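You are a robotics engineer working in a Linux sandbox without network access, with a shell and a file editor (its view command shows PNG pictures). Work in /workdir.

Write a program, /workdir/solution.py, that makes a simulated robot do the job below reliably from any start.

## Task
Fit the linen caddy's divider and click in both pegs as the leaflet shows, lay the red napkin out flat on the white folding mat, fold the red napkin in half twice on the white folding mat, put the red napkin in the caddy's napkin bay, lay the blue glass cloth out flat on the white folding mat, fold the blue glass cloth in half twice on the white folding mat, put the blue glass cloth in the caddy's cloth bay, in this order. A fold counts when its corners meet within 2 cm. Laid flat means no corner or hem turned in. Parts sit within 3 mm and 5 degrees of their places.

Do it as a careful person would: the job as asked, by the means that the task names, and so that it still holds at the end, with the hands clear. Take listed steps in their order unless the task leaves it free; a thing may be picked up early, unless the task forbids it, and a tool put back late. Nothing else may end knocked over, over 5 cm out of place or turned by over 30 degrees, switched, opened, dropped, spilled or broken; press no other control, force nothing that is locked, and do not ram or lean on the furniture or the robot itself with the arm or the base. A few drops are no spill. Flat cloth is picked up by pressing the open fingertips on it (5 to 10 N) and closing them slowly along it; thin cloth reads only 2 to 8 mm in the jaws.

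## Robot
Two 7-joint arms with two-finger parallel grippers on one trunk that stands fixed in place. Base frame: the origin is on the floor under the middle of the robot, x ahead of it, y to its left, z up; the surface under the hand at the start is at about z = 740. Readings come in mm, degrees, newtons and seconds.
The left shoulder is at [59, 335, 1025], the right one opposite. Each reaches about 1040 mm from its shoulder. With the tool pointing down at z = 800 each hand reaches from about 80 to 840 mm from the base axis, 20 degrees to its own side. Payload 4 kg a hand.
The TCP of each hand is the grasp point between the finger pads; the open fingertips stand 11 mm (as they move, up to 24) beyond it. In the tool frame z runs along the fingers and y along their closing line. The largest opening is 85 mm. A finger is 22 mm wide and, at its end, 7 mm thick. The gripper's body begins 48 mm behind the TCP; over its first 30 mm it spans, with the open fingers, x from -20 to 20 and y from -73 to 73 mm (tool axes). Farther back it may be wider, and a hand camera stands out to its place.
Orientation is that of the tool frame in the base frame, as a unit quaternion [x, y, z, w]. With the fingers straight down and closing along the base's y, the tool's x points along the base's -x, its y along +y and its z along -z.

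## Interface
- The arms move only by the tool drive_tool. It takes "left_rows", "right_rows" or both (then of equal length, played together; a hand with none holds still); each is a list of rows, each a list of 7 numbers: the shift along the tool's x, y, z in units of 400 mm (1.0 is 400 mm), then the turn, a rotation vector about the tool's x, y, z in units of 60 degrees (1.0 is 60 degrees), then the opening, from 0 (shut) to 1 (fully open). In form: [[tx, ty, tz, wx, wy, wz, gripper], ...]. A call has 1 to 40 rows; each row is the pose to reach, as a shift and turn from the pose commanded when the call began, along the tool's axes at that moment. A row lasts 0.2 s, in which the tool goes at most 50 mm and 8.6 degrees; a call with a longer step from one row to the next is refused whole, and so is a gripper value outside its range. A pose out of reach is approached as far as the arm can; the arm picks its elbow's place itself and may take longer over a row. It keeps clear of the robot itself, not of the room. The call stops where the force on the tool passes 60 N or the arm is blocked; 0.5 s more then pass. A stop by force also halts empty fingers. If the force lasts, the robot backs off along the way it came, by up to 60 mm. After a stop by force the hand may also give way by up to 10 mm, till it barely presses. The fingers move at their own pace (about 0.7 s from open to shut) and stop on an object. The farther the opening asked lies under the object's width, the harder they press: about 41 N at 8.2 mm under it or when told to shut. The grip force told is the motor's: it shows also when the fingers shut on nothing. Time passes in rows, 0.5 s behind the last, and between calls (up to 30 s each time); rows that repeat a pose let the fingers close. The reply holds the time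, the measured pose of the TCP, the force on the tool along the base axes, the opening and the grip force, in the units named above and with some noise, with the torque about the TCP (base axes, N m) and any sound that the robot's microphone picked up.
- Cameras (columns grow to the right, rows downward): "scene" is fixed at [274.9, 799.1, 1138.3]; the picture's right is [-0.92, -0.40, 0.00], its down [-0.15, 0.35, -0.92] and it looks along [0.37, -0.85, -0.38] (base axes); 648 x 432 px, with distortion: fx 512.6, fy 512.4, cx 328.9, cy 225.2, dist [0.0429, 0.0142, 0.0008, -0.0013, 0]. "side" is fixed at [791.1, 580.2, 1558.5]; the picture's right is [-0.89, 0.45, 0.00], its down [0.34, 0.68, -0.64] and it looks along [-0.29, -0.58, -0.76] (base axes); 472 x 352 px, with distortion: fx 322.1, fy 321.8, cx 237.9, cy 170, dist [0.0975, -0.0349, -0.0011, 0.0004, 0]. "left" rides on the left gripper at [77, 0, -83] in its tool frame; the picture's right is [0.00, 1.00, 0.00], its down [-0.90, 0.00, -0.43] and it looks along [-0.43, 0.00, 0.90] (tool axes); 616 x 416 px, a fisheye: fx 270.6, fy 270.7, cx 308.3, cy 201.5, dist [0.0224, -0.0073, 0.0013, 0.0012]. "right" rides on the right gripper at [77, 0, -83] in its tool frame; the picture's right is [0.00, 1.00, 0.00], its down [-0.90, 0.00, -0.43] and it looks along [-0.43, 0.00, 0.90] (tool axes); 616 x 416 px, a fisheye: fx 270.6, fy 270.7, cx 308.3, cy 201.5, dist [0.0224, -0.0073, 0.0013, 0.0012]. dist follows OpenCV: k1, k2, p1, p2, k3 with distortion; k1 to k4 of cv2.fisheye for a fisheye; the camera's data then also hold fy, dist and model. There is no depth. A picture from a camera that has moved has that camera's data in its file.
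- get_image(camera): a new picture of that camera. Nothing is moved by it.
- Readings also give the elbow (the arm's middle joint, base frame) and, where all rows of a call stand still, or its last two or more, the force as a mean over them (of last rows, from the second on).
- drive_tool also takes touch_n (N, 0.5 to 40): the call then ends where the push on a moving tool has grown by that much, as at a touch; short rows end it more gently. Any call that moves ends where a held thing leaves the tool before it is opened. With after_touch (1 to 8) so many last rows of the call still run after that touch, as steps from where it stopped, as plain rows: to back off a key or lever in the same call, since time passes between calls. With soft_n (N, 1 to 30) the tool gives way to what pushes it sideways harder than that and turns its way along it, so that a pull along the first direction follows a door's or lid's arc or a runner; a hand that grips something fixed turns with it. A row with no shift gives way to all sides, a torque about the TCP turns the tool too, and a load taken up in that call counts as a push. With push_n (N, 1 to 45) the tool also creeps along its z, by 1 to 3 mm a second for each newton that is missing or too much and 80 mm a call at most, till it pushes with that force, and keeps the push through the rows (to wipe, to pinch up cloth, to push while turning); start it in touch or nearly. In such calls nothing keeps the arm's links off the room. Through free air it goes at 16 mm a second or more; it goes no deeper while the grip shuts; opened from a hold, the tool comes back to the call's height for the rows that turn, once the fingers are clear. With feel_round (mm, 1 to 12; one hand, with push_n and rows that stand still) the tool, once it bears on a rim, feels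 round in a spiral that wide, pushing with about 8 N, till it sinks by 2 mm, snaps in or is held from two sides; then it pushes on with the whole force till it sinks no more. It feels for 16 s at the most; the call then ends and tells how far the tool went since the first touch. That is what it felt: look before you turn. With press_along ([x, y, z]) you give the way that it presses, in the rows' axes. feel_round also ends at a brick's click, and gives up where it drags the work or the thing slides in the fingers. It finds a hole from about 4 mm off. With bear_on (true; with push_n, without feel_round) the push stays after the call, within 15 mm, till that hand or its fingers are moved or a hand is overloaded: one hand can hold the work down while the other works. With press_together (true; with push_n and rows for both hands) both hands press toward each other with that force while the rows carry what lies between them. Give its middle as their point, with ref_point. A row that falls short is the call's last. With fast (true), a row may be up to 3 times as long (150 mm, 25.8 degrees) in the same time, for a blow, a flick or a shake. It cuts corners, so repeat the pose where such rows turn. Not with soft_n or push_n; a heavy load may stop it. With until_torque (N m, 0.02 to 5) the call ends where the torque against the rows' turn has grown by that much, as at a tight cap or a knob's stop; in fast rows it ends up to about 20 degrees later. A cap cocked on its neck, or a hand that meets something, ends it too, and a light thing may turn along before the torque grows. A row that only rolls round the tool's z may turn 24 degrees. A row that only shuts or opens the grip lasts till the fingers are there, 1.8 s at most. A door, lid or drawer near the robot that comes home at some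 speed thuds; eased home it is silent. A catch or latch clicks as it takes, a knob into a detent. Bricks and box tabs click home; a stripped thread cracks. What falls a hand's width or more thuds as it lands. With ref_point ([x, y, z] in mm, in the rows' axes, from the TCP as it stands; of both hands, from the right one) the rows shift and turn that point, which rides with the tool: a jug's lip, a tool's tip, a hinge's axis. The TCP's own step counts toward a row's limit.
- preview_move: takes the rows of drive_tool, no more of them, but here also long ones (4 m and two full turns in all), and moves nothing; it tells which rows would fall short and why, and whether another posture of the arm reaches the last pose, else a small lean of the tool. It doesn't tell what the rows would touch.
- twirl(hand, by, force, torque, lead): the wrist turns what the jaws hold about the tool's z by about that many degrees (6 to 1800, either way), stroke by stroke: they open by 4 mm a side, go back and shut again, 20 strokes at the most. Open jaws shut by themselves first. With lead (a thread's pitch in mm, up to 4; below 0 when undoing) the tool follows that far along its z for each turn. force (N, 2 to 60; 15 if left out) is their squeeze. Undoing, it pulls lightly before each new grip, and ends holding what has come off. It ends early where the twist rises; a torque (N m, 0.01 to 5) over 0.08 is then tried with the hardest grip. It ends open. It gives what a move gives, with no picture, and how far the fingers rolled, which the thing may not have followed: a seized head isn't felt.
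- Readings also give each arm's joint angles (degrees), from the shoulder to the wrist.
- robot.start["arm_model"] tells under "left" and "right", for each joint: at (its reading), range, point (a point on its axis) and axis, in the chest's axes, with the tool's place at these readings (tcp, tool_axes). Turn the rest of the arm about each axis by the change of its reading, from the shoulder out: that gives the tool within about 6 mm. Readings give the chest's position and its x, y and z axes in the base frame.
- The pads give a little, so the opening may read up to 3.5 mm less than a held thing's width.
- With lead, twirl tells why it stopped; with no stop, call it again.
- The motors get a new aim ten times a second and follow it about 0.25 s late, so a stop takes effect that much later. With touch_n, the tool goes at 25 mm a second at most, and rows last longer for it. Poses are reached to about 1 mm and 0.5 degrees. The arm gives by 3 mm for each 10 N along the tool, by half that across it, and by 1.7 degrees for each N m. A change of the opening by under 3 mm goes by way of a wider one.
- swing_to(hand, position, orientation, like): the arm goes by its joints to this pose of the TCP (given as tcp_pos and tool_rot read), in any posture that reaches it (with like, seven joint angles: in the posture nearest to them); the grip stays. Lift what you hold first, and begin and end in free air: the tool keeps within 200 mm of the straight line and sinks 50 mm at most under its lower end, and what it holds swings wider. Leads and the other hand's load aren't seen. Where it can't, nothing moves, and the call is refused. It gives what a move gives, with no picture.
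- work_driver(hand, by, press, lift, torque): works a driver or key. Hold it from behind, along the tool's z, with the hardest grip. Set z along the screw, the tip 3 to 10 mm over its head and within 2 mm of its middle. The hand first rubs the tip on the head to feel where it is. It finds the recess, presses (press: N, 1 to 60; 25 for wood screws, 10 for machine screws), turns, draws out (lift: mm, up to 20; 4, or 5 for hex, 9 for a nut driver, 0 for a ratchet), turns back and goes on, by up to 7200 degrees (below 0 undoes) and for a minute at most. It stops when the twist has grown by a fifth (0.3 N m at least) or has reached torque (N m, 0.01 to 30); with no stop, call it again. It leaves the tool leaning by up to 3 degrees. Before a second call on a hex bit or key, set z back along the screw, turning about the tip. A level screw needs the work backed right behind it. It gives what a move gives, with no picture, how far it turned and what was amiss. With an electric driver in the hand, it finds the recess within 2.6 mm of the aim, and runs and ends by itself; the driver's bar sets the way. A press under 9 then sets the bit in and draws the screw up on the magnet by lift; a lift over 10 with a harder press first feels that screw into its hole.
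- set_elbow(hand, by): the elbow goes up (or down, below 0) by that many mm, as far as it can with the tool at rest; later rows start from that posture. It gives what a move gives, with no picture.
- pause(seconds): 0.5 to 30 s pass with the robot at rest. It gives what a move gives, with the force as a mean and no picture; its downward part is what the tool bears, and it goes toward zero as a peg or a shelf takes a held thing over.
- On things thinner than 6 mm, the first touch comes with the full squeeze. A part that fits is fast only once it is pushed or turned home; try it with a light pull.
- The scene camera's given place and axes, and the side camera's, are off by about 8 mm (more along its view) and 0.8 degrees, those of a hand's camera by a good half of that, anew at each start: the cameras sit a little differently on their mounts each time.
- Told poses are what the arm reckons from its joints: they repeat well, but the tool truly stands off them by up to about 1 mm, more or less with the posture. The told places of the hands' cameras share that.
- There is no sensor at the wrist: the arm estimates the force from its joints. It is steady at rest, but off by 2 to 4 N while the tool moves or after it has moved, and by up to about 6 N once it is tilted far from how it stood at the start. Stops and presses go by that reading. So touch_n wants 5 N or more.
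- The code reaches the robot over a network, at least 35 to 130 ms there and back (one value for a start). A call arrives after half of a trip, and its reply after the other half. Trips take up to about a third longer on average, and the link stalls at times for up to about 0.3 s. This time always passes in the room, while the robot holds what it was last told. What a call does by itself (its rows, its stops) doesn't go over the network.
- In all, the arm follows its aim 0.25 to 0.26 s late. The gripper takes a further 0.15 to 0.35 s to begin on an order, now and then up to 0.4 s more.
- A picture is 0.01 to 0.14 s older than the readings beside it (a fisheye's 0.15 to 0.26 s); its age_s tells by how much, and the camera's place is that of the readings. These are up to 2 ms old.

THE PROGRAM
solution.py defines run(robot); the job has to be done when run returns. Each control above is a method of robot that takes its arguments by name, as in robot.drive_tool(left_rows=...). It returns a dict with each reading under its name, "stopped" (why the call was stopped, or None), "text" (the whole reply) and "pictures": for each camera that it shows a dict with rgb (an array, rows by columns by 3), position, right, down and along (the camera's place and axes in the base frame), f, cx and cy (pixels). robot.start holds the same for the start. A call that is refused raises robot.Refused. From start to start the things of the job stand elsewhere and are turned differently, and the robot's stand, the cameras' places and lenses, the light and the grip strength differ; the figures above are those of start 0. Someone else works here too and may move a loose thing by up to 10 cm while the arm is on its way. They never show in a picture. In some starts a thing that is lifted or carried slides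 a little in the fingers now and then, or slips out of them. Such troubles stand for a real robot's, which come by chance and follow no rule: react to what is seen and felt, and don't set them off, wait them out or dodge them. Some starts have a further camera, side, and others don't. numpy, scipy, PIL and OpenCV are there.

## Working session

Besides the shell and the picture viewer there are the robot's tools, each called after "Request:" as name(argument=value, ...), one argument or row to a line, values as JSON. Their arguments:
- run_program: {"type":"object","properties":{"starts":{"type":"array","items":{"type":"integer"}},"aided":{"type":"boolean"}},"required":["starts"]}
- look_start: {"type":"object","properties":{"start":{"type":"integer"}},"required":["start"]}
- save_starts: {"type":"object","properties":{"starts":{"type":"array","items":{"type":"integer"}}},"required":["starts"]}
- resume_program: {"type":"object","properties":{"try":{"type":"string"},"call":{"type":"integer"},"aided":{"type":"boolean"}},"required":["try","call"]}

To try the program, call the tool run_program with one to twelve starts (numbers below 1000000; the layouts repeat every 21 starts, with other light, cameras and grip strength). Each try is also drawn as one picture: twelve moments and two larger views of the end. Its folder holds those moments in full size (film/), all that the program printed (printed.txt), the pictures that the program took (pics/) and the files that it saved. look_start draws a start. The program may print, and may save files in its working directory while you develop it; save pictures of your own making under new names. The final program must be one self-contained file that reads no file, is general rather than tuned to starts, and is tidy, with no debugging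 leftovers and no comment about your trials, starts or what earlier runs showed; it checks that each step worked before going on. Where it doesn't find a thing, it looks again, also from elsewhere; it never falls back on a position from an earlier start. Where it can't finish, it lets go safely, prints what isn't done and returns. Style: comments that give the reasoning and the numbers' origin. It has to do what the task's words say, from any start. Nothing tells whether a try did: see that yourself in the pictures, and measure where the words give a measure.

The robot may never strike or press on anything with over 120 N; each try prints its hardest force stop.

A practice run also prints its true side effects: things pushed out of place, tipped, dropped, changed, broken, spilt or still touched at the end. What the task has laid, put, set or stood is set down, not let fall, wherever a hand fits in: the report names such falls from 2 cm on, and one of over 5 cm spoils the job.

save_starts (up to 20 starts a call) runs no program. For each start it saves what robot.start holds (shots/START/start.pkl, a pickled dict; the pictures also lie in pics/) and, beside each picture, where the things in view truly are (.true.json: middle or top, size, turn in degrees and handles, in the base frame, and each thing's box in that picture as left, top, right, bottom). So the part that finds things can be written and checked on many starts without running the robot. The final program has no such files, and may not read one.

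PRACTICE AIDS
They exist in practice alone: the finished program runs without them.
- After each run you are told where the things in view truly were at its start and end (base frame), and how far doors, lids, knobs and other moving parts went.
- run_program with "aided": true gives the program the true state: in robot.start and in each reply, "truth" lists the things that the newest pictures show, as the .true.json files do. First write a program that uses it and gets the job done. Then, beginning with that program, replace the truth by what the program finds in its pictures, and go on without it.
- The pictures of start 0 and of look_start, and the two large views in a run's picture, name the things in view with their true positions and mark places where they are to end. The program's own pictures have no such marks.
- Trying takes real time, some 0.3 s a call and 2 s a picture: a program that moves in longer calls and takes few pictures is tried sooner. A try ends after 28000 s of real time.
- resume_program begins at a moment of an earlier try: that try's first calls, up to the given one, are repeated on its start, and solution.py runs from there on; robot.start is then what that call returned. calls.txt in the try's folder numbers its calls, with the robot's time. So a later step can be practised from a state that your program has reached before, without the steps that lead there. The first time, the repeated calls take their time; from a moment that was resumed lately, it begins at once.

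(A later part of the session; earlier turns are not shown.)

```bash
cd /workdir; cat src/80_cloth.py; cat dev/e69.py
```

```text
# ---------------------------------------------------------------- laying flat

def lifting_course(bench, grips, hand):
    """From two pinches straight up, then round and over until the cloth hangs across the mat."""
    tips = {h: anchor(grip) - 4 * grip.inward for h, grip in grips.items()}
    line, middle, grip = tips['left'] - tips['right'], (tips['left'] + tips['right']) / 2, grips[hand]
    swing, square = wrap(bearing(bench.mat_axes[:, 1]) - bearing(line)), unit(np.cross(line, UP))
    # The closing line turns the short way until it is square to the line between the hands.
    ahead, first = 1 if square @ grip.inward > 0 else -1, pinch_station(bench, grip)
    return [first._replace(way=ahead * first.way, pitch=ahead * first.pitch),
            Station([at(tips[hand], MAT_TOP + 90)], ahead * grip.inward, 0, 0.19)] + [
        Station([at(middle + moved * (bench.mat - middle) + SIDE[hand] * turn(UP, swung * swing) @ line / 2, MAT_TOP + rise)],
                turn(UP, swung * swing) @ square, 0, 0.1, 0, 28 * SIDE[hand])
        for moved, swung, rise in ((0.3, 0, 200), (0.7, 0.2, 290), (1, 0.6, 320), (1, 1, 320))]


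def laying_course(bench, hand, span, hang, ahead, aside, beyond, splay=45):
    """Lay the hanging cloth down away from the robot, dragging it, until the hands are `ahead` of the mat's middle.

    With `beyond` its hem is first let down past the table's edge, 197 mm before the mat's middle.
    Drawn up over that edge and over the mat's, the trailing tips can't get under the cloth."""
    x, side = bench.mat_axes[:, 0], SIDE[hand]
    if beyond:
        path = (-185, hang + 32), (-222, hang + 15), (-222, hang - 50), (-150, hang - 70), (ahead - 160, 140), (ahead - 85, 60)
    else:
        path = (ahead - hang - 40, hang + 30), (ahead - hang - 22, hang - 5), (ahead - hang + 45, hang - 50), (ahead - 110, 100)
    y = aside + side * span / 2
    # A corner is let go along its diagonal and well pitched, else its tip keeps standing up.
    return [Station([bench.on_mat(along, y, MAT_TOP + rise)], x, 12, 0.1, 0, 28 * side) for along, rise in path] + [
        Station([bench.on_mat(ahead - 45, y, MAT_TOP + 30)], turn(UP, 0.67 * splay * side) @ x, 20, 0.2),
        release_station(bench.on_mat(ahead, y, MAT_TOP + 4), turn(UP, splay * side) @ x, 20, wipe=10)]


def turns_over(grips):
    """Whether the side that is now on top will lie underneath."""
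    line = grips['left'].edge - grips['right'].edge
    return sum(np.cross(grip.inward, line)[2] for grip in grips.values()) > 0


def pair_plans(bench, grips):
    """The ways to share two grips between the hands, as (cost, grips, poses)."""
    for one, other in (grips, grips[::-1]):
        line, taken = one.edge - other.edge, {'left': one, 'right': other}
        # The arms don't cross: the left hand is the left one, or at the cloth's left side the far one.
        if unit(line) @ bench.mat_axes[:, 1] > (-0.4 if unit(line) @ bench.mat_axes[:, 0] > 0 else 0.35):
            cost, poses = plan(bench, {h: lifting_course(bench, taken, h) + laying_course(
                bench, h, min(length(line) + 10, 285), 280, 135, 0, False) for h in HANDS})
            yield cost, taken, poses


def stretch(bench, longest):
    """Move the hands apart until the cloth between them is taut. Returns their span."""
    bot, across, zero = bench.bot, bench.mat_axes[:, 1], None
    while True:
        span = length(bot.tips('left') - bot.tips('right')) + 10
        bot.go({h: [(bot.place(h) + SIDE[h] * 5 * across, None, None)] for h in HANDS})
        pull = (bot.force('right') - bot.force('left')) @ across / 2
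        # The force reading shifts by a few newtons whenever the arms start to move, so the first step sets its zero.
        zero = pull if zero is None else zero
        print(' %.0f:%.1f' % (span, pull - zero), end='')  #DEV
        if span > longest or not all(bot.holding(h) for h in HANDS):
            bot.go({h: [(bot.place(h) - SIDE[h] * max(span / 2 - 85, 0) * across, None, None)] for h in HANDS})
            raise Setback('the cloth slid from the fingers')
        if pull - zero > 3:
            return span - 1.2 * (pull - zero) - 2


def spread(bench, grips, poses, size, odds):
    """Lift the cloth by two pinches, pull it taut between them and lay it out on the mat."""
    bot, x = bench.bot, bench.mat_axes[:, 0]
    pinch(bench, grips, poses)
    # A clean tip reads 2.4 mm at the most and takes 6 mm from the span; a kinked one takes more.
    held = sum(np.interp(bot.opening(h), (2.2, 3), (6, 16)) for h in HANDS)
    odds = {h: odds[h] if bot.opening(h) < 4.5 else min(odds[h], 0.5) for h in HANDS}
    bot.go({h: poses[h][1:6] for h in HANDS}, step=45, rest=1)
    bot.raise_elbows(HANDS)
    span = stretch(bench, length(size) + 10)
    cloth_probe(bench, 'hanging span %.0f' % span)  #DEV
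    misses = np.abs(span + held - size)
    # The cloth is laid toward the mat's right edge, which leaves the fingers room beside the caddy.
    if misses.min() < 28:
        hang = size[1 - misses.argmin()] - held / 2
        ahead, aside = (hang - held / 2) / 2, (span + held) / 2 - 160
    elif span > size.max():
        hang, ahead, aside = 230, 90, 125 - span / 2
    else:
        # The hem below the likelier corner comes to lie near the mat's middle.
        hang, ahead, aside = size.max(), 130, min((odds['right'] - odds['left']) * span / 3, 115 - span / 2)
    for beyond, splay in itertools.product((True, False)[int(misses.min() >= 28):], (45, 0)):
        courses = {h: laying_course(bench, h, span, hang, ahead, aside, beyond, splay) for h in HANDS}
        cost, poses = plan(bench, courses, {h: (facing_of(bot.axes(h), x),) for h in HANDS}, {h: 0 for h in HANDS})
        print('  lay: held %.0f' % held, misses, 'beyond', beyond, 'cost %.0f' % cost, 'flip', turns_over(grips))  #DEV
        if cost < 300 and bot.reaches(poses):
            break
    else:
        raise Setback('the arms would not reach')
    bot.go({h: poses[h][:1 + beyond] for h in HANDS}, step=35, rest=3)
    bot.go({h: poses[h][1 + beyond:] for h in HANDS}, step=30)
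    heads = [(bot.tips(h), 0.95 if misses.min() < 12 else odds[h]) for h in HANDS]
    cloth_probe(bench, 'down ' + in_jaws(bench, HANDS))  #DEV
    release(bench, {h: course[-1].way for h, course in courses.items()}, wipe=10)
    return heads, x


def corner_odds(outline, trail):
    """The outline's vertices with the chance that each is a corner of the cloth.

    A crease meets a hem at 90 degrees or more, so a sharper vertex is a corner unless a pinch made
    it. What trails last behind the hands hung lowest, and that is always a corner."""
    vertices, odds = outline.vertices(), []
    for vertex in vertices:
        chance = np.interp(vertex.angle, (95, 115, 150), (0.8, 0.3, 0.05))
        if trail is not None:
            heads, way = trail
            if vertex.point @ way < (outline.rim @ way).min() + 12:
                chance = max(chance, np.interp(vertex.angle, (110, 150), (0.95, 0.5)))
            for head, was in heads:
                if length((vertex.point - head)[:2]) < 45:
                    chance = was * np.interp(vertex.angle, (115, 150), (1, 0.5))
        odds.append(chance)
    return vertices, odds


def promising_pairs(outline, size, trail):
    """Pairs of vertices for the two hands, as (promise, vertices, their odds of being corners)."""
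    pairs = []
    for (a, p), (b, q) in itertools.combinations(zip(*corner_odds(outline, trail)), 2):
        apart = length(a.point - b.point)
        if apart < 105:
            continue
        match = np.interp(min(np.abs(apart + 4 - size)), (14, 35), (1, 0))
        straight = min(outline.waviness(a.index, b.index), outline.waviness(b.index, a.index)) < 16
        # Two neighbouring corners end the search. A corner and a point of its hem bring a neighbour to light.
        neighbours = 0 if apart > size.max() + 20 else 0.35 + 0.4 * match + 0.25 * match * straight
        ending = max(p * q, 0.5 * match * max(p, q)) * neighbours
        opening = max(p, q) * (0.2 + 0.2 * straight + 0.1 * min(apart / 200, 1)) * (apart < size.max() + 20)
        # Taking the same two points again would change little.
        again = trail is not None and all(any(length((v.point - head)[:2]) < 50 for head, _ in trail[0]) for v in (a, b))
        pairs.append(((ending + (1 - ending) * opening) * (0.25 if again else 1), (a, b), (p, q)))
    return pairs


def vertex_grip(bench, vertex, chance, veer):
    """A fold springs out of the narrow pinch that suits a corner."""
    width = np.interp(chance, (0.5, 0.8, 0.9), (52, 42, P['tipW']))
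    return edge_grip(bench, vertex.point, turn(UP, veer) @ vertex.inward, width, 9, width * np.radians(3))


def drag_by_an_edge(bench, outline, trail, missed):
    """Drag the cloth over the mat by its likeliest corner."""
    options = []
    for vertex, chance in zip(*corner_odds(outline, trail)):
        for hand, veer in itertools.product(HANDS, (0, -30, 30)):
            grip = vertex_grip(bench, vertex, chance, veer)
            cost, poses = plan(bench, {hand: [pinch_station(bench, grip)]})
            cost += 0.1 * abs(veer) + 25 * (hand == 'left') + 40 * (1 - chance)
            options.append((cost + 30 * sum(length(vertex.point - point) < 25 for point in missed), {hand: grip}, poses, chance))
    _, grips, poses, chance = first_in_reach(bench, options)
    mark(bench, 'drag', list(grips.values()), [chance])  #DEV
    missed += [grip.edge for grip in grips.values()]
    pinch(bench, grips, poses)
    head, way = drag(bench, *grips)
    return [(head, chance)], way


def sides(outline, corners):
    """Like promising_pairs(), for a cloth that lies nearly flat."""
    vertices = []
    for corner in corners:
        inward = unit(corners.mean(0) - corner)
        near = outline.rim[length(np.cross(outline.rim - corner, inward)) < 11]
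        vertices.append(Vertex(0, corner + ((near - corner) @ inward).min() * inward, inward, 90))
    return [(0.9, (vertices[k - 1], vertices[k]), (0.95, 0.95)) for k in range(4)]


def spread_once(bench, outline, size, pairs, trail, missed):
    """The most promising move that the arms can make. Returns where the hands let go, and their way.

    `missed` lists the points where a move has failed since the cloth last changed."""
    best = -np.inf, None
    pairs = [(promise * 0.6 ** sum(length(v.point - point) < 25 for v in pair for point in missed), pair, odds)
             for promise, pair, odds in pairs if length((outline.middle - bench.mat)[:2]) < 200]
    for promise, pair, odds in sorted(pairs, key=lambda pair: -pair[0])[:6]:
        for veers in [(0, 0)] + list(itertools.product((25, -25), repeat=2)):
            if promise - 0.1 * any(veers) <= max(best[0], 0.12):
                break
            grips = [vertex_grip(bench, *choice) for choice in zip(pair, odds, veers)]
            for cost, taken, poses in pair_plans(bench, grips):
                # A pinch turns a tip under. Only if the cloth is turned over does it come to the top, to be smoothed out.
                merit = promise * (1 if turns_over(taken) else 1 - 0.4 * promise ** 2) - 0.1 * any(veers) - max(cost - 45, 0) / 200
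                if cost < 130 and merit > best[0]:
                    best = merit, (taken, poses, size, dict(zip(HANDS, odds if taken['left'] is grips[0] else odds[::-1])))
                    best_cost = cost  #DEV
    if best[1] is None:
        return drag_by_an_edge(bench, outline, trail, missed)
    mark(bench, 'pair %.2f cost %.0f' % (best[0], best_cost), list(best[1][0].values()), list(best[1][3].values()))  #DEV
    missed += [grip.edge for grip in best[1][0].values()]
    # How the cloth is laid down is settled once it hangs.
    if not hover(bench, best[1][0], {h: poses[:6] for h, poses in best[1][1].items()}):
        raise Setback('the arms would not reach')
    return spread(bench, *best[1])


def flatness(outline, size):
    """None unless the cloth lies open; else its corners, how far short of each it ends, and whether its hems lie well."""
    if outline.area < 0.85 * size.prod():
        return None
    corners, gaps = outline.corners()
    ends = [outline.nearest(corner) for corner in corners]
    waves = max(outline.waviness(ends[k - 1], ends[k]) for k in range(4))
    sides = length(corners - np.roll(corners, 1, 0))
    short = min((np.tile(wanted, 2) - sides for wanted in (size, size[::-1])), key=lambda short: np.abs(short).sum()).max()
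    print('  flat? gaps', gaps, 'waves %.0f short %.0f area %.2f' % (waves, short, outline.area / size.prod()))  #DEV
    if gaps.max() > 45 or waves > 35 or short > 45:
        return None
    # A hem that is turned in takes 20 mm or more from the outline, and a blunt corner some of that too.
    return corners, gaps, max(waves - 4, short) < 16 + max(gaps.max() - 10, 0) and outline.area > 0.955 * size.prod()


def square_up(bench, colour, corners):
    """The two nudges that do most to draw a flat cloth into a rectangle on the mat; none if it is one."""
    local = ((corners - bench.mat) @ bench.mat_axes)[:, :2]
    quarters = np.sign(local - local.mean(0))
    half = min((TAUT_SIDES[colour][::order] / 2 for order in (1, -1)), key=lambda half: np.abs(local - local.mean(0) - quarters * half).sum())
    # Around the cloth, 17 mm of mat are wanted for the outer finger of a pinch.
    play = np.maximum(MAT_HALF - half - 17, 0) + 2
    shifts = np.c_[np.clip(local.mean(0), -play, play) + quarters * half - local, np.zeros(4)] @ bench.mat_axes.T
    print('  square_up', shifts[:, :2].round().astype(int).tolist())  #DEV
    if length(shifts).max() < 7:
        return []
    # Limp cloth follows a pull, whereas a push only wrinkles it.
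    outward = unit(corners - corners.mean(0))
    need = 0.5 * length(shifts) + (shifts * outward).sum(1)
    return [(at(corners[k] - 45 * outward[k], MAT_TOP), shifts[k]) for k in np.argsort(-need)[:2]]


def lay_flat(bench, colour, around):
    """Returns the flat cloth's outline."""
    size, trail, missed, smoothed, squared = CLOTH_SIDES[colour], None, [], 0, 0
    for _ in range(ROUNDS):
        outline = see_cloth(bench, colour, around)
        around = outline.middle
        corners, gaps, even = flatness(outline, size) or (None, None, False)
        defects(bench, corners, gaps)  #DEV
        if bench.bot.state['time_s'] > P['until'] + (corners is not None) * 80: break  #DEV
        try:
            if corners is not None:
                # A tip that is turned in falls 12 mm or more short of its corner, one that stands up about 9.
                blunt = gaps > (4, 8, 11)[min(smoothed, 2)]
                pulls = square_up(bench, colour, corners)
                on_mat = np.all(np.abs((corners - bench.mat) @ bench.mat_axes)[:, :2] < MAT_HALF + 3)
                if blunt.any() and smoothed < 3 and (on_mat or squared >= 2):
                    outward = unit(corners - corners.mean(0))
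                    smooth(bench, [(corners[k] - max(62, 2 * gaps[k] + 10) * outward[k], outward[k]) for k in np.flatnonzero(blunt)])
                    smoothed += 1
                    continue
                if pulls and squared < 4 + 2 * (not on_mat) and (smoothed < 3 or not blunt.any()):
                    nudge(bench, pulls, bench.mat_axes[:, 0])
                    squared += 1
                    continue
                if even and on_mat and gaps.max() < 11:
                    return outline
            pairs = promising_pairs(outline, size, trail) if corners is None else sides(outline, corners)
            trail = spread_once(bench, outline, size, pairs, trail, missed)
            around, missed, smoothed, squared = bench.mat, [], 0, 0
        except Setback as trouble:
            print('Laying out the %s cloth: %s.' % (colour, trouble))
            if any(bench.bot.tips(h)[2] > CADDY_RIM + 30 and bench.bot.asked[h] == 0 for h in HANDS):
                trail, missed, around = None, [], bench.mat
            smoothed, squared = smoothed + 1, squared + 1
            put_down(bench)
    raise Setback("the %s cloth won't lie flat" % colour)
import traceback
def setup(robot):
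    bench=Bench(robot); bench.survey()
    allt={x['name']:x for x in list(robot.start['truth'])+list(bench.bot.state['truth'])}
    t=allt.get('parts holder') or allt['caddy divider']; c=np.array(t['centre']); a=heading(t['yaw'])
    if t['name']!='parts holder': c=c-[17,0,0]
    bench.holder=[(c-75*a,c+75*a,35,HOLDER_TOP),(c+[17,0,0]-94*a,c+[17,0,0]+94*a,12,804)]
    MASKS.extend(np.array(x['centre']) for n,x in allt.items() if 'peg' in n)
    return bench
def rest_of(bench, colour, outline):
    outline, ways, apart = fold_twice(bench, colour, outline); print('APART', apart); cs(bench, 'FOLDED')
    ways = stow(bench, colour, outline, ways); cs(bench, 'free')
    outline = see_cloth(bench, colour, bench.caddy.bay(colour)); report(bench, 'STOWED', outline)
def run(robot):
    bench = setup(robot); k = START() // 21
    colour = 'blue' if k % 2 else 'red'; bench.colour = colour
    if colour == 'blue': P['drag_x'] = 90
    P.update(press2=(12, 19)[k // 2 % 2], second=[((22, 33, 27)[k % 3], 41, 7, 3.3), (18, 42, 8, 3.6)], until=260)
    print(colour, 'press2', P['press2'], P['second'])
    try:
        outline = lay_flat(bench, colour, bench.on_mat(0, -350)); checkpoint(bench, 'flat'); cs(bench, 'FLAT')
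        rest_of(bench, colour, outline)
    except Setback as e: print('SETBACK', e)
    except Exception: print(traceback.format_exc())
```

```bash
cd /workdir; cat src/85_fold.py src/88_stow.py
```

```text
# ---------------------------------------------------------------- making corners meet
# A corner is named by its `ways`: the outward directions of its two edges, the fold's direction first.

def corner_of(outline, ways):
    """Where the outermost edges near a corner would meet."""
    corner = outline.box[np.argmax(outline.box @ sum(ways))]
    for _ in range(3):
        local = (outline.rim - corner) @ np.transpose(ways)
        corner = corner + sum(way * max(local[(np.abs(local[:, 1 - k] + 21) < 11) & (np.abs(local[:, k]) < 70), k], default=0)
                              for k, way in enumerate(ways))
    return corner


def bare_spot(bench, outline, corner):
    """The nearest place on the mat where a fingertip meets no cloth."""
    spots, rim = corner + grid(np.arange(-120, 121, 6), np.arange(-120, 121, 6), 0), outline.rim[:, :2].astype(np.float32)
    spots = spots[(np.abs((spots - bench.mat) @ bench.mat_axes)[:, :2] < MAT_HALF - 1).all(1)
                  & (clearance(spots + TIP * UP, tool(0), 20, bench.obstacles()) > 8)]
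    return min(spots, key=lambda spot: length(spot - corner) + 1e3 * (cv2.pointPolygonTest(rim, spot[:2].tolist(), True) > -18))


def shortfalls(corner, ways, layers, gauge, slack):
    """A search for feel(): by how much the innermost layer falls short of the outermost, along each way.

    Pictures don't show the layers of a plain cloth, but a fingertip counts them. `gauge` is a point
    and the number of layers there. Returns None if all layers come within `slack` of the corner."""
    full = (yield gauge[0], []) + (layers - gauge[1] - 0.45) * LAYER
    if (yield corner - slack * sum(ways), -np.array(ways)) > full:
        return None
    found = []
    for way, other in (ways, ways[::-1]):
        for depth in (8, 15, 22, 30, 40, 52):
            if (yield corner - depth * way - (found[0] + 20 if found else 28) * other, [-way]) > full:
                break
        else:
            raise Setback('a layer lies far from its corner')
        # A layer shows once the fingertip is 2 mm on it, and its edge lies somewhere in the last step.
        found.append(depth - 5.5)
    return np.array(found)


def align(bench, colour, bases, layers, slack, rounds):
    """Slide the top layer until it meets the others at some corners, given as (lowest layer's corner, ways).

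    Returns the outline and, for each corner, what shortfalls() found last."""
    for attempt in range(rounds + 1):
        outline = see_cloth(bench, colour, bases[0][0] - 70 * sum(bases[0][1]) if len(bases) == 1 else (bases[0][0] + bases[1][0]) / 2)
        report(bench, 'ONCE' if layers == 2 else 'TWICE', outline)  #DEV
        corners = [(at(corner_of(outline, ways), bench.floor(base - 50 * sum(ways))), ways) for base, ways in bases]
        gauges = [(corner - 50 * sum(ways), layers) if corner[2] == CADDY_FLOOR else (bare_spot(bench, outline, corner), 0)
                  for corner, ways in corners]
        found = feel(bench, [[corner - 4 * sum(ways), gauge[0], corner - 35 * sum(ways)] for (corner, ways), gauge in zip(corners, gauges)],
                     bases[0][1][0], [shortfalls(*corner, layers, gauge, slack) for corner, gauge in zip(corners, gauges)])
        shifts, tips = [], []
        for (base, ways), (corner, _), short in zip(bases, corners, found):
            print('  layers', layers, 'over', (np.array(ways) @ (corner - base)).round(), 'short', short)  #DEV
            if short is None:
                continue
            # The top layer is the outermost one if the outline has grown past the lowest layer's corner.
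            over = np.clip(np.array(ways) @ (corner - base), 0, short)
            outer = over > short / 2
            if short.max() < 5:
                tips.append((corner - 55 * unit(sum(ways)), unit(sum(ways))))
            else:
                shift = np.where(outer, -short, short) if layers == 2 else np.where(outer, -over, short - over)
                shifts.append((corner - (26 + short * ~outer) @ np.array(ways), shift * (short > 5) @ np.array(ways)))
        if attempt == rounds or not shifts + tips:
            return outline, found
        # Where both edges meet and the corner doesn't, its tip is turned in.
        smooth(bench, tips)
        if shifts:
            nudge(bench, shifts, bases[0][1][0])


def align_four(bench, colour, base):
    """Bring the four corners of the twice folded cloth together. Returns the outline and how far they are apart."""
    corner, ways = base
    outline, (short,) = align(bench, colour, [base], 4, 13, P['trial'])
    for _ in range(P['peels']):
        if short is None or length(short) < 15:
            break
        # To get at the third layer, the fourth is slid back from it and returned afterwards.
        spot, back = at(corner_of(outline, ways) - (short + 20) @ np.array(ways), corner[2]), -(44 + min(short[0], 20)) * ways[0] - 10 * ways[1]
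        print(' PEEL')  #DEV
        nudge(bench, [(spot, back)], ways[0])
        align(bench, colour, [base], 3, 11, 2)
        nudge(bench, [(spot + 0.9 * back, -0.9 * back)], ways[0])
        outline, (short,) = align(bench, colour, [base], 4, 13, 2)
    return outline, 0 if short is None else length(short)


# ---------------------------------------------------------------- folding

HEM = 21.0  # so much of a pinched hem stands upright in the jaws


def hem_grip(bench, outline, corner, beside, along, width, outside, drop):
    """A pinch on the edge between two corners, `along` mm from the first."""
    way = unit(beside - corner)
    inward = np.cross(UP, way) * np.sign(np.cross(UP, way) @ (outline.middle - corner))
    offsets = outline.rim - corner - along * way
    # The outer finger has to clear whatever sticks out most across its width.
    near = (length(np.cross(offsets, inward)) < 12) & (length(offsets) < 40)
    edge = corner + along * way + min(offsets[near] @ inward, default=0) * inward
    grips = [edge_grip(bench, edge, inward, width - spare, outside - spare, drop) for spare in (0, 2, 4)]
    return next((grip for grip in grips if grip.sweep == grip.width), grips[0])


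def mirrored(grip, moved, goals, standing):
    """Where the fingertips of a pinch belong once the edge `moved` lies on the edge `goals`, and their way there.

    Both edges are pairs of corners, and it is the first ones that have to meet."""
    old, new = unit(moved[1] - moved[0]), unit(goals[1] - goals[0])
    mirror = np.outer(new, old) + np.outer(np.cross(new, UP), np.cross(UP, old))
    return goals[0] + mirror @ (grip.edge + standing * grip.inward - moved[0]), -mirror @ grip.inward


def folding_course(bench, grip, end, way):
    start, swing = at(anchor(grip), MAT_TOP), wrap(bearing(way) - bearing(grip.inward))
    # The arc stays a tenth inside the half circle about the crease, so the lower half isn't lifted.
    arc = [Station([start + (end - start) * s + np.sin(np.pi * s) ** 0.8 * 0.45 * length(end - start) * UP],
                   turn(UP, s * swing) @ grip.inward, -3, 0.29) for s in np.arange(1, 8) / 8]
    return [pinch_station(bench, grip)] + arc + [Station([end, end + 24 * way], way, -3, 0.6, 14)]


def end_of(corners, way, first):
    """The two corners that lie farthest along a way; of these the one farthest along `first` leads."""
    return sorted(sorted(corners, key=lambda corner: corner @ way)[2:], key=lambda corner: -corner @ first)


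def halved(outline, way):
    """The outline that a fold along this way should leave."""
    moved, goals = (end_of(outline.corners()[0], sign * way, np.cross(UP, way)) for sign in (-1, 1))
    ring = goals + [(goals[k] + moved[k]) / 2 for k in (1, 0)]
    return Outline(np.concatenate([np.linspace(ring[k - 1], ring[k], 100, endpoint=False) for k in range(4)]), True)


def fold_options(bench, outline, way, opened=None):
    """The ways to share a fold between the hands, as (cost, grips, poses, ways at the end).

    For the second fold, `opened` points from the first crease to the open side; that side's grip comes first."""
    first, second = np.cross(UP, way) if opened is None else opened, opened is not None
    moved, goals = (end_of(outline.corners()[0], sign * way, first) for sign in (-1, 1))
    grips = [hem_grip(bench, outline, *moved[::order], *values) for order, values in zip((1, -1), P['second'] if second else [P['first']] * 2)]
    if second:
        # The hands are too wide to stand upright this close. Beside the crease, one layer brings the other along.
        grips[1] = grips[1]._replace(care=0.02)
    ends, ways = zip(*(mirrored(grip, moved[::order], goals[::order], P['stand2'] if second else P['stand1']) for grip, order in zip(grips, (1, -1))))
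    # The hem between the hands doesn't stretch.
    excess = unit(ends[1] - ends[0]) * max(length(ends[1] - ends[0]) - length(anchor(grips[1]) - anchor(grips[0])) - 2, 0)
    ends = np.array(ends) + np.outer((0, -1) if second else (0.5, -0.5), excess)
    courses = [folding_course(bench, grip, at(end, MAT_TOP + (P['level2'] if second else P['level1'])), along) for grip, end, along in zip(grips, ends, ways)]
    options = []
    for hands in itertools.permutations(HANDS):
        taken = dict(zip(hands, grips))
        if (taken['left'].edge - taken['right'].edge)[1] > -60:
            cost, poses = plan(bench, dict(zip(hands, courses)), facing_away(taken) if second else None)
            # A fold needs the whole sweep, to catch every layer and to keep the cloth in its place.
            options.append((cost + 30 * sum(grip.sweep < grip.width for grip in grips), taken, poses, dict(zip(hands, ways))))
    return options


def fold(bench, colour, outline, way, opened=None):
    """Carry one edge over to the other. If a layer stays behind, the edge is laid back and the result is False."""
    bot, options = bench.bot, fold_options(bench, outline, way, opened)
    print('  fold options', [(np.round(o[0]).item(), ''.join(h[0] for h in o[1])) for o in options], round(bearing(way)))  #DEV
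    _, grips, poses, ways = first_in_reach(bench, options)
    mark(bench, 'fold', list(grips.values()), [g.sweep for g in grips.values()])  #DEV
    layers(bench, grips, way)  #DEV
    pinch(bench, grips, poses, P['press'] if opened is None else P['press2'])
    passed = 1
    if opened is not None:
        (hand, grip), passed = next(iter(grips.items())), 3
        bot.go({h: poses[h][1:passed] for h in grips}, step=25, rest=2)
        place = grip.edge + grid(np.arange(8, 41, 4), np.arange(-8, 13, 4)) @ np.array([grip.inward, -opened])
        cam = bench.eyes.look(hand)
        seen = shown(cam, colour, place)
        print('  left behind? %.2f of %d' % ((seen > 0.5).mean(), np.isfinite(seen).sum()), in_jaws(bench, grips))  #DEV
        cv2.imwrite('behind%03d.jpg' % bot.state['time_s'], cam['rgb'][..., ::-1])  #DEV
        if (seen > 0.5).mean() > 0.25:
            bot.go({h: [poses[h][1], (poses[h][0][0] + (HEM + grip.outside - grip.width / 2) * grip.inward + 8 * UP, poses[h][0][1], None)]
                    for h, grip in grips.items()}, step=25, rest=1)
            lay_hem(bench, {h: -grip.inward for h, grip in grips.items()})
            return False
    bot.go({h: poses[h][passed:] for h in grips}, step=25, rest=1)
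    print('  over pitch %s lean %s' % ([round(np.degrees(np.arcsin(-bot.axes(h)[:, 2] @ ways[h]))) for h in grips], [round(lean_of(bot.axes(h))) for h in grips]), in_jaws(bench, grips))  #DEV
    lay_hem(bench, ways)
    cs(bench, 'laid')  #DEV
    return True


def fold_ways(bench, outline):
    """The directions of the two folds that the arms find easiest."""
    x, y = bench.mat_axes.T[:2]

    best = np.inf, (-x, -y)
    for first, second in ((-x, -y), (-y, -x), (x, -y), (-y, x), (y, x)):
        options = fold_options(bench, outline, first), fold_options(bench, halved(outline, first), second, first)
        # Beside the caddy there is little room for the fingers. With the last crease toward it, the cloth goes in without a turn.
        cost = sum(min(option[0] for option in each) for each in options) + 40 * (first @ y > 0.5) + 15 * abs(second @ x)
        if cost < best[0]:
            best = cost, (first, second)
        if cost < 35:
            break
    return best[1]


def fold_twice(bench, colour, outline):
    """Returns the folded cloth's outline, the ways of its open corner and how far the corners are apart there."""
    first, second = fold_ways(bench, outline)
    bases = [(corner_of(outline, ways), ways) for ways in ((first, second), (first, -second))]
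    fold(bench, colour, outline, first)
    for _ in range(3):
        outline, found = align(bench, colour, bases, 2, 9, 3)
        checkpoint(bench, 'once')  #DEV
        if any(short is not None and length(short) > 20 for short in found) or outline.area > 0.6 * CLOTH_SIDES[colour].prod():
            raise Setback("the corners of the first fold don't meet")
        bases = [(corner_of(outline, ways), ways) for _, ways in bases]
        if fold(bench, colour, outline, second, first):
            break
    else:
        raise Setback('the fingers catch only one layer')
    ways = second, first
    if P['closed']:
        align(bench, colour, [(corner_of(outline, (second, -first)), (second, -first))], 4, 18, 1)
    outline, apart = align_four(bench, colour, (at(bases[0][0], MAT_TOP), ways))
    return outline, ways, apart


# ---------------------------------------------------------------- into the bay

def stowing_course(bench, colour, grip, hang, aside):
    """Lift the folded cloth by its last crease, and draw it over the bay's near wall so that it trails flat.

    `hang` is its length below the fingertips."""
    caddy, start = bench.caddy, at(anchor(grip), MAT_TOP)
    # Stations are told along the pinch's inward way, which points back from the way that the cloth goes.
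    swing, bay = wrap(bearing(-caddy.y) - bearing(grip.inward)), caddy.bay(colour) + aside * caddy.x
    above = bay - 150 * caddy.y + (hang + 30) * UP
    lifted = start + 45 * grip.inward + (hang + 30) * UP
    course = [pinch_station(bench, grip), Station([start + 12 * grip.inward + 70 * UP], grip.inward, -20, 0.29)]
    course += [Station([lifted + share * (above - lifted)], turn(UP, share * swing) @ grip.inward, -15, 0.29) for share in (0, 0.33, 0.67, 1)]
    # The crease stands 21 mm tall in the jaws, and it should fall 10 mm short of the far wall.
    end = BAY_HALF - 10 - HEM - 3
    return course + [Station([bay + along * caddy.y + rise * UP], -caddy.y, -pitch, 0.6, opening)
                     for along, rise, pitch, opening in ((-110, hang + 8, 15, 0), (-40, hang - 15, 15, 0), (10, 65, 15, 0), (end, 35, 8, 0), (end, 13, 8, 16))]


def stow(bench, colour, outline, ways):
    """Put the folded cloth in its bay. Returns the ways of its open corner there."""
    bot, caddy = bench.bot, bench.caddy
    crease = end_of(outline.corners()[0], -ways[0], ways[1])
    depth = np.ptp(outline.rim @ ways[0])
    grip = hem_grip(bench, outline, *crease, 0.45 * length(crease[1] - crease[0]), 50, 7, 5)._replace(care=0.05)
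    side = caddy.x * np.sign(np.cross(ways[0], ways[1])[2])
    aside = (grip.edge - outline.middle) @ ways[1] * (side @ caddy.x)
    options = []
    for hand in HANDS:
        cost, poses = plan(bench, {hand: stowing_course(bench, colour, grip, depth - 20, aside)})
        options.append((cost, {hand: grip}, poses))
    print('  stow options', [round(o[0]) for o in options], 'aside %.0f' % aside)  #DEV
    _, grips, poses = first_in_reach(bench, options)
    mark(bench, 'stow', [grip], [grip.sweep])  #DEV
    hand, = grips
    pinch(bench, grips, poses, 8)
    bot.go({hand: poses[hand][1:6]}, step=28, rest=4)
    cs(bench, 'hanging')  #DEV
    bot.go({hand: poses[hand][6:]}, step=20, rest=2)
    cs(bench, 'down')  #DEV
    bot.drive({hand: [(bot.place(hand) - back * bot.axes(hand)[:, 2], bot.axes(hand), 16) for back in (0, 0.3, 0, 0.3, 4, 12, 24, 40, 70)]})
    return -caddy.y, side
```

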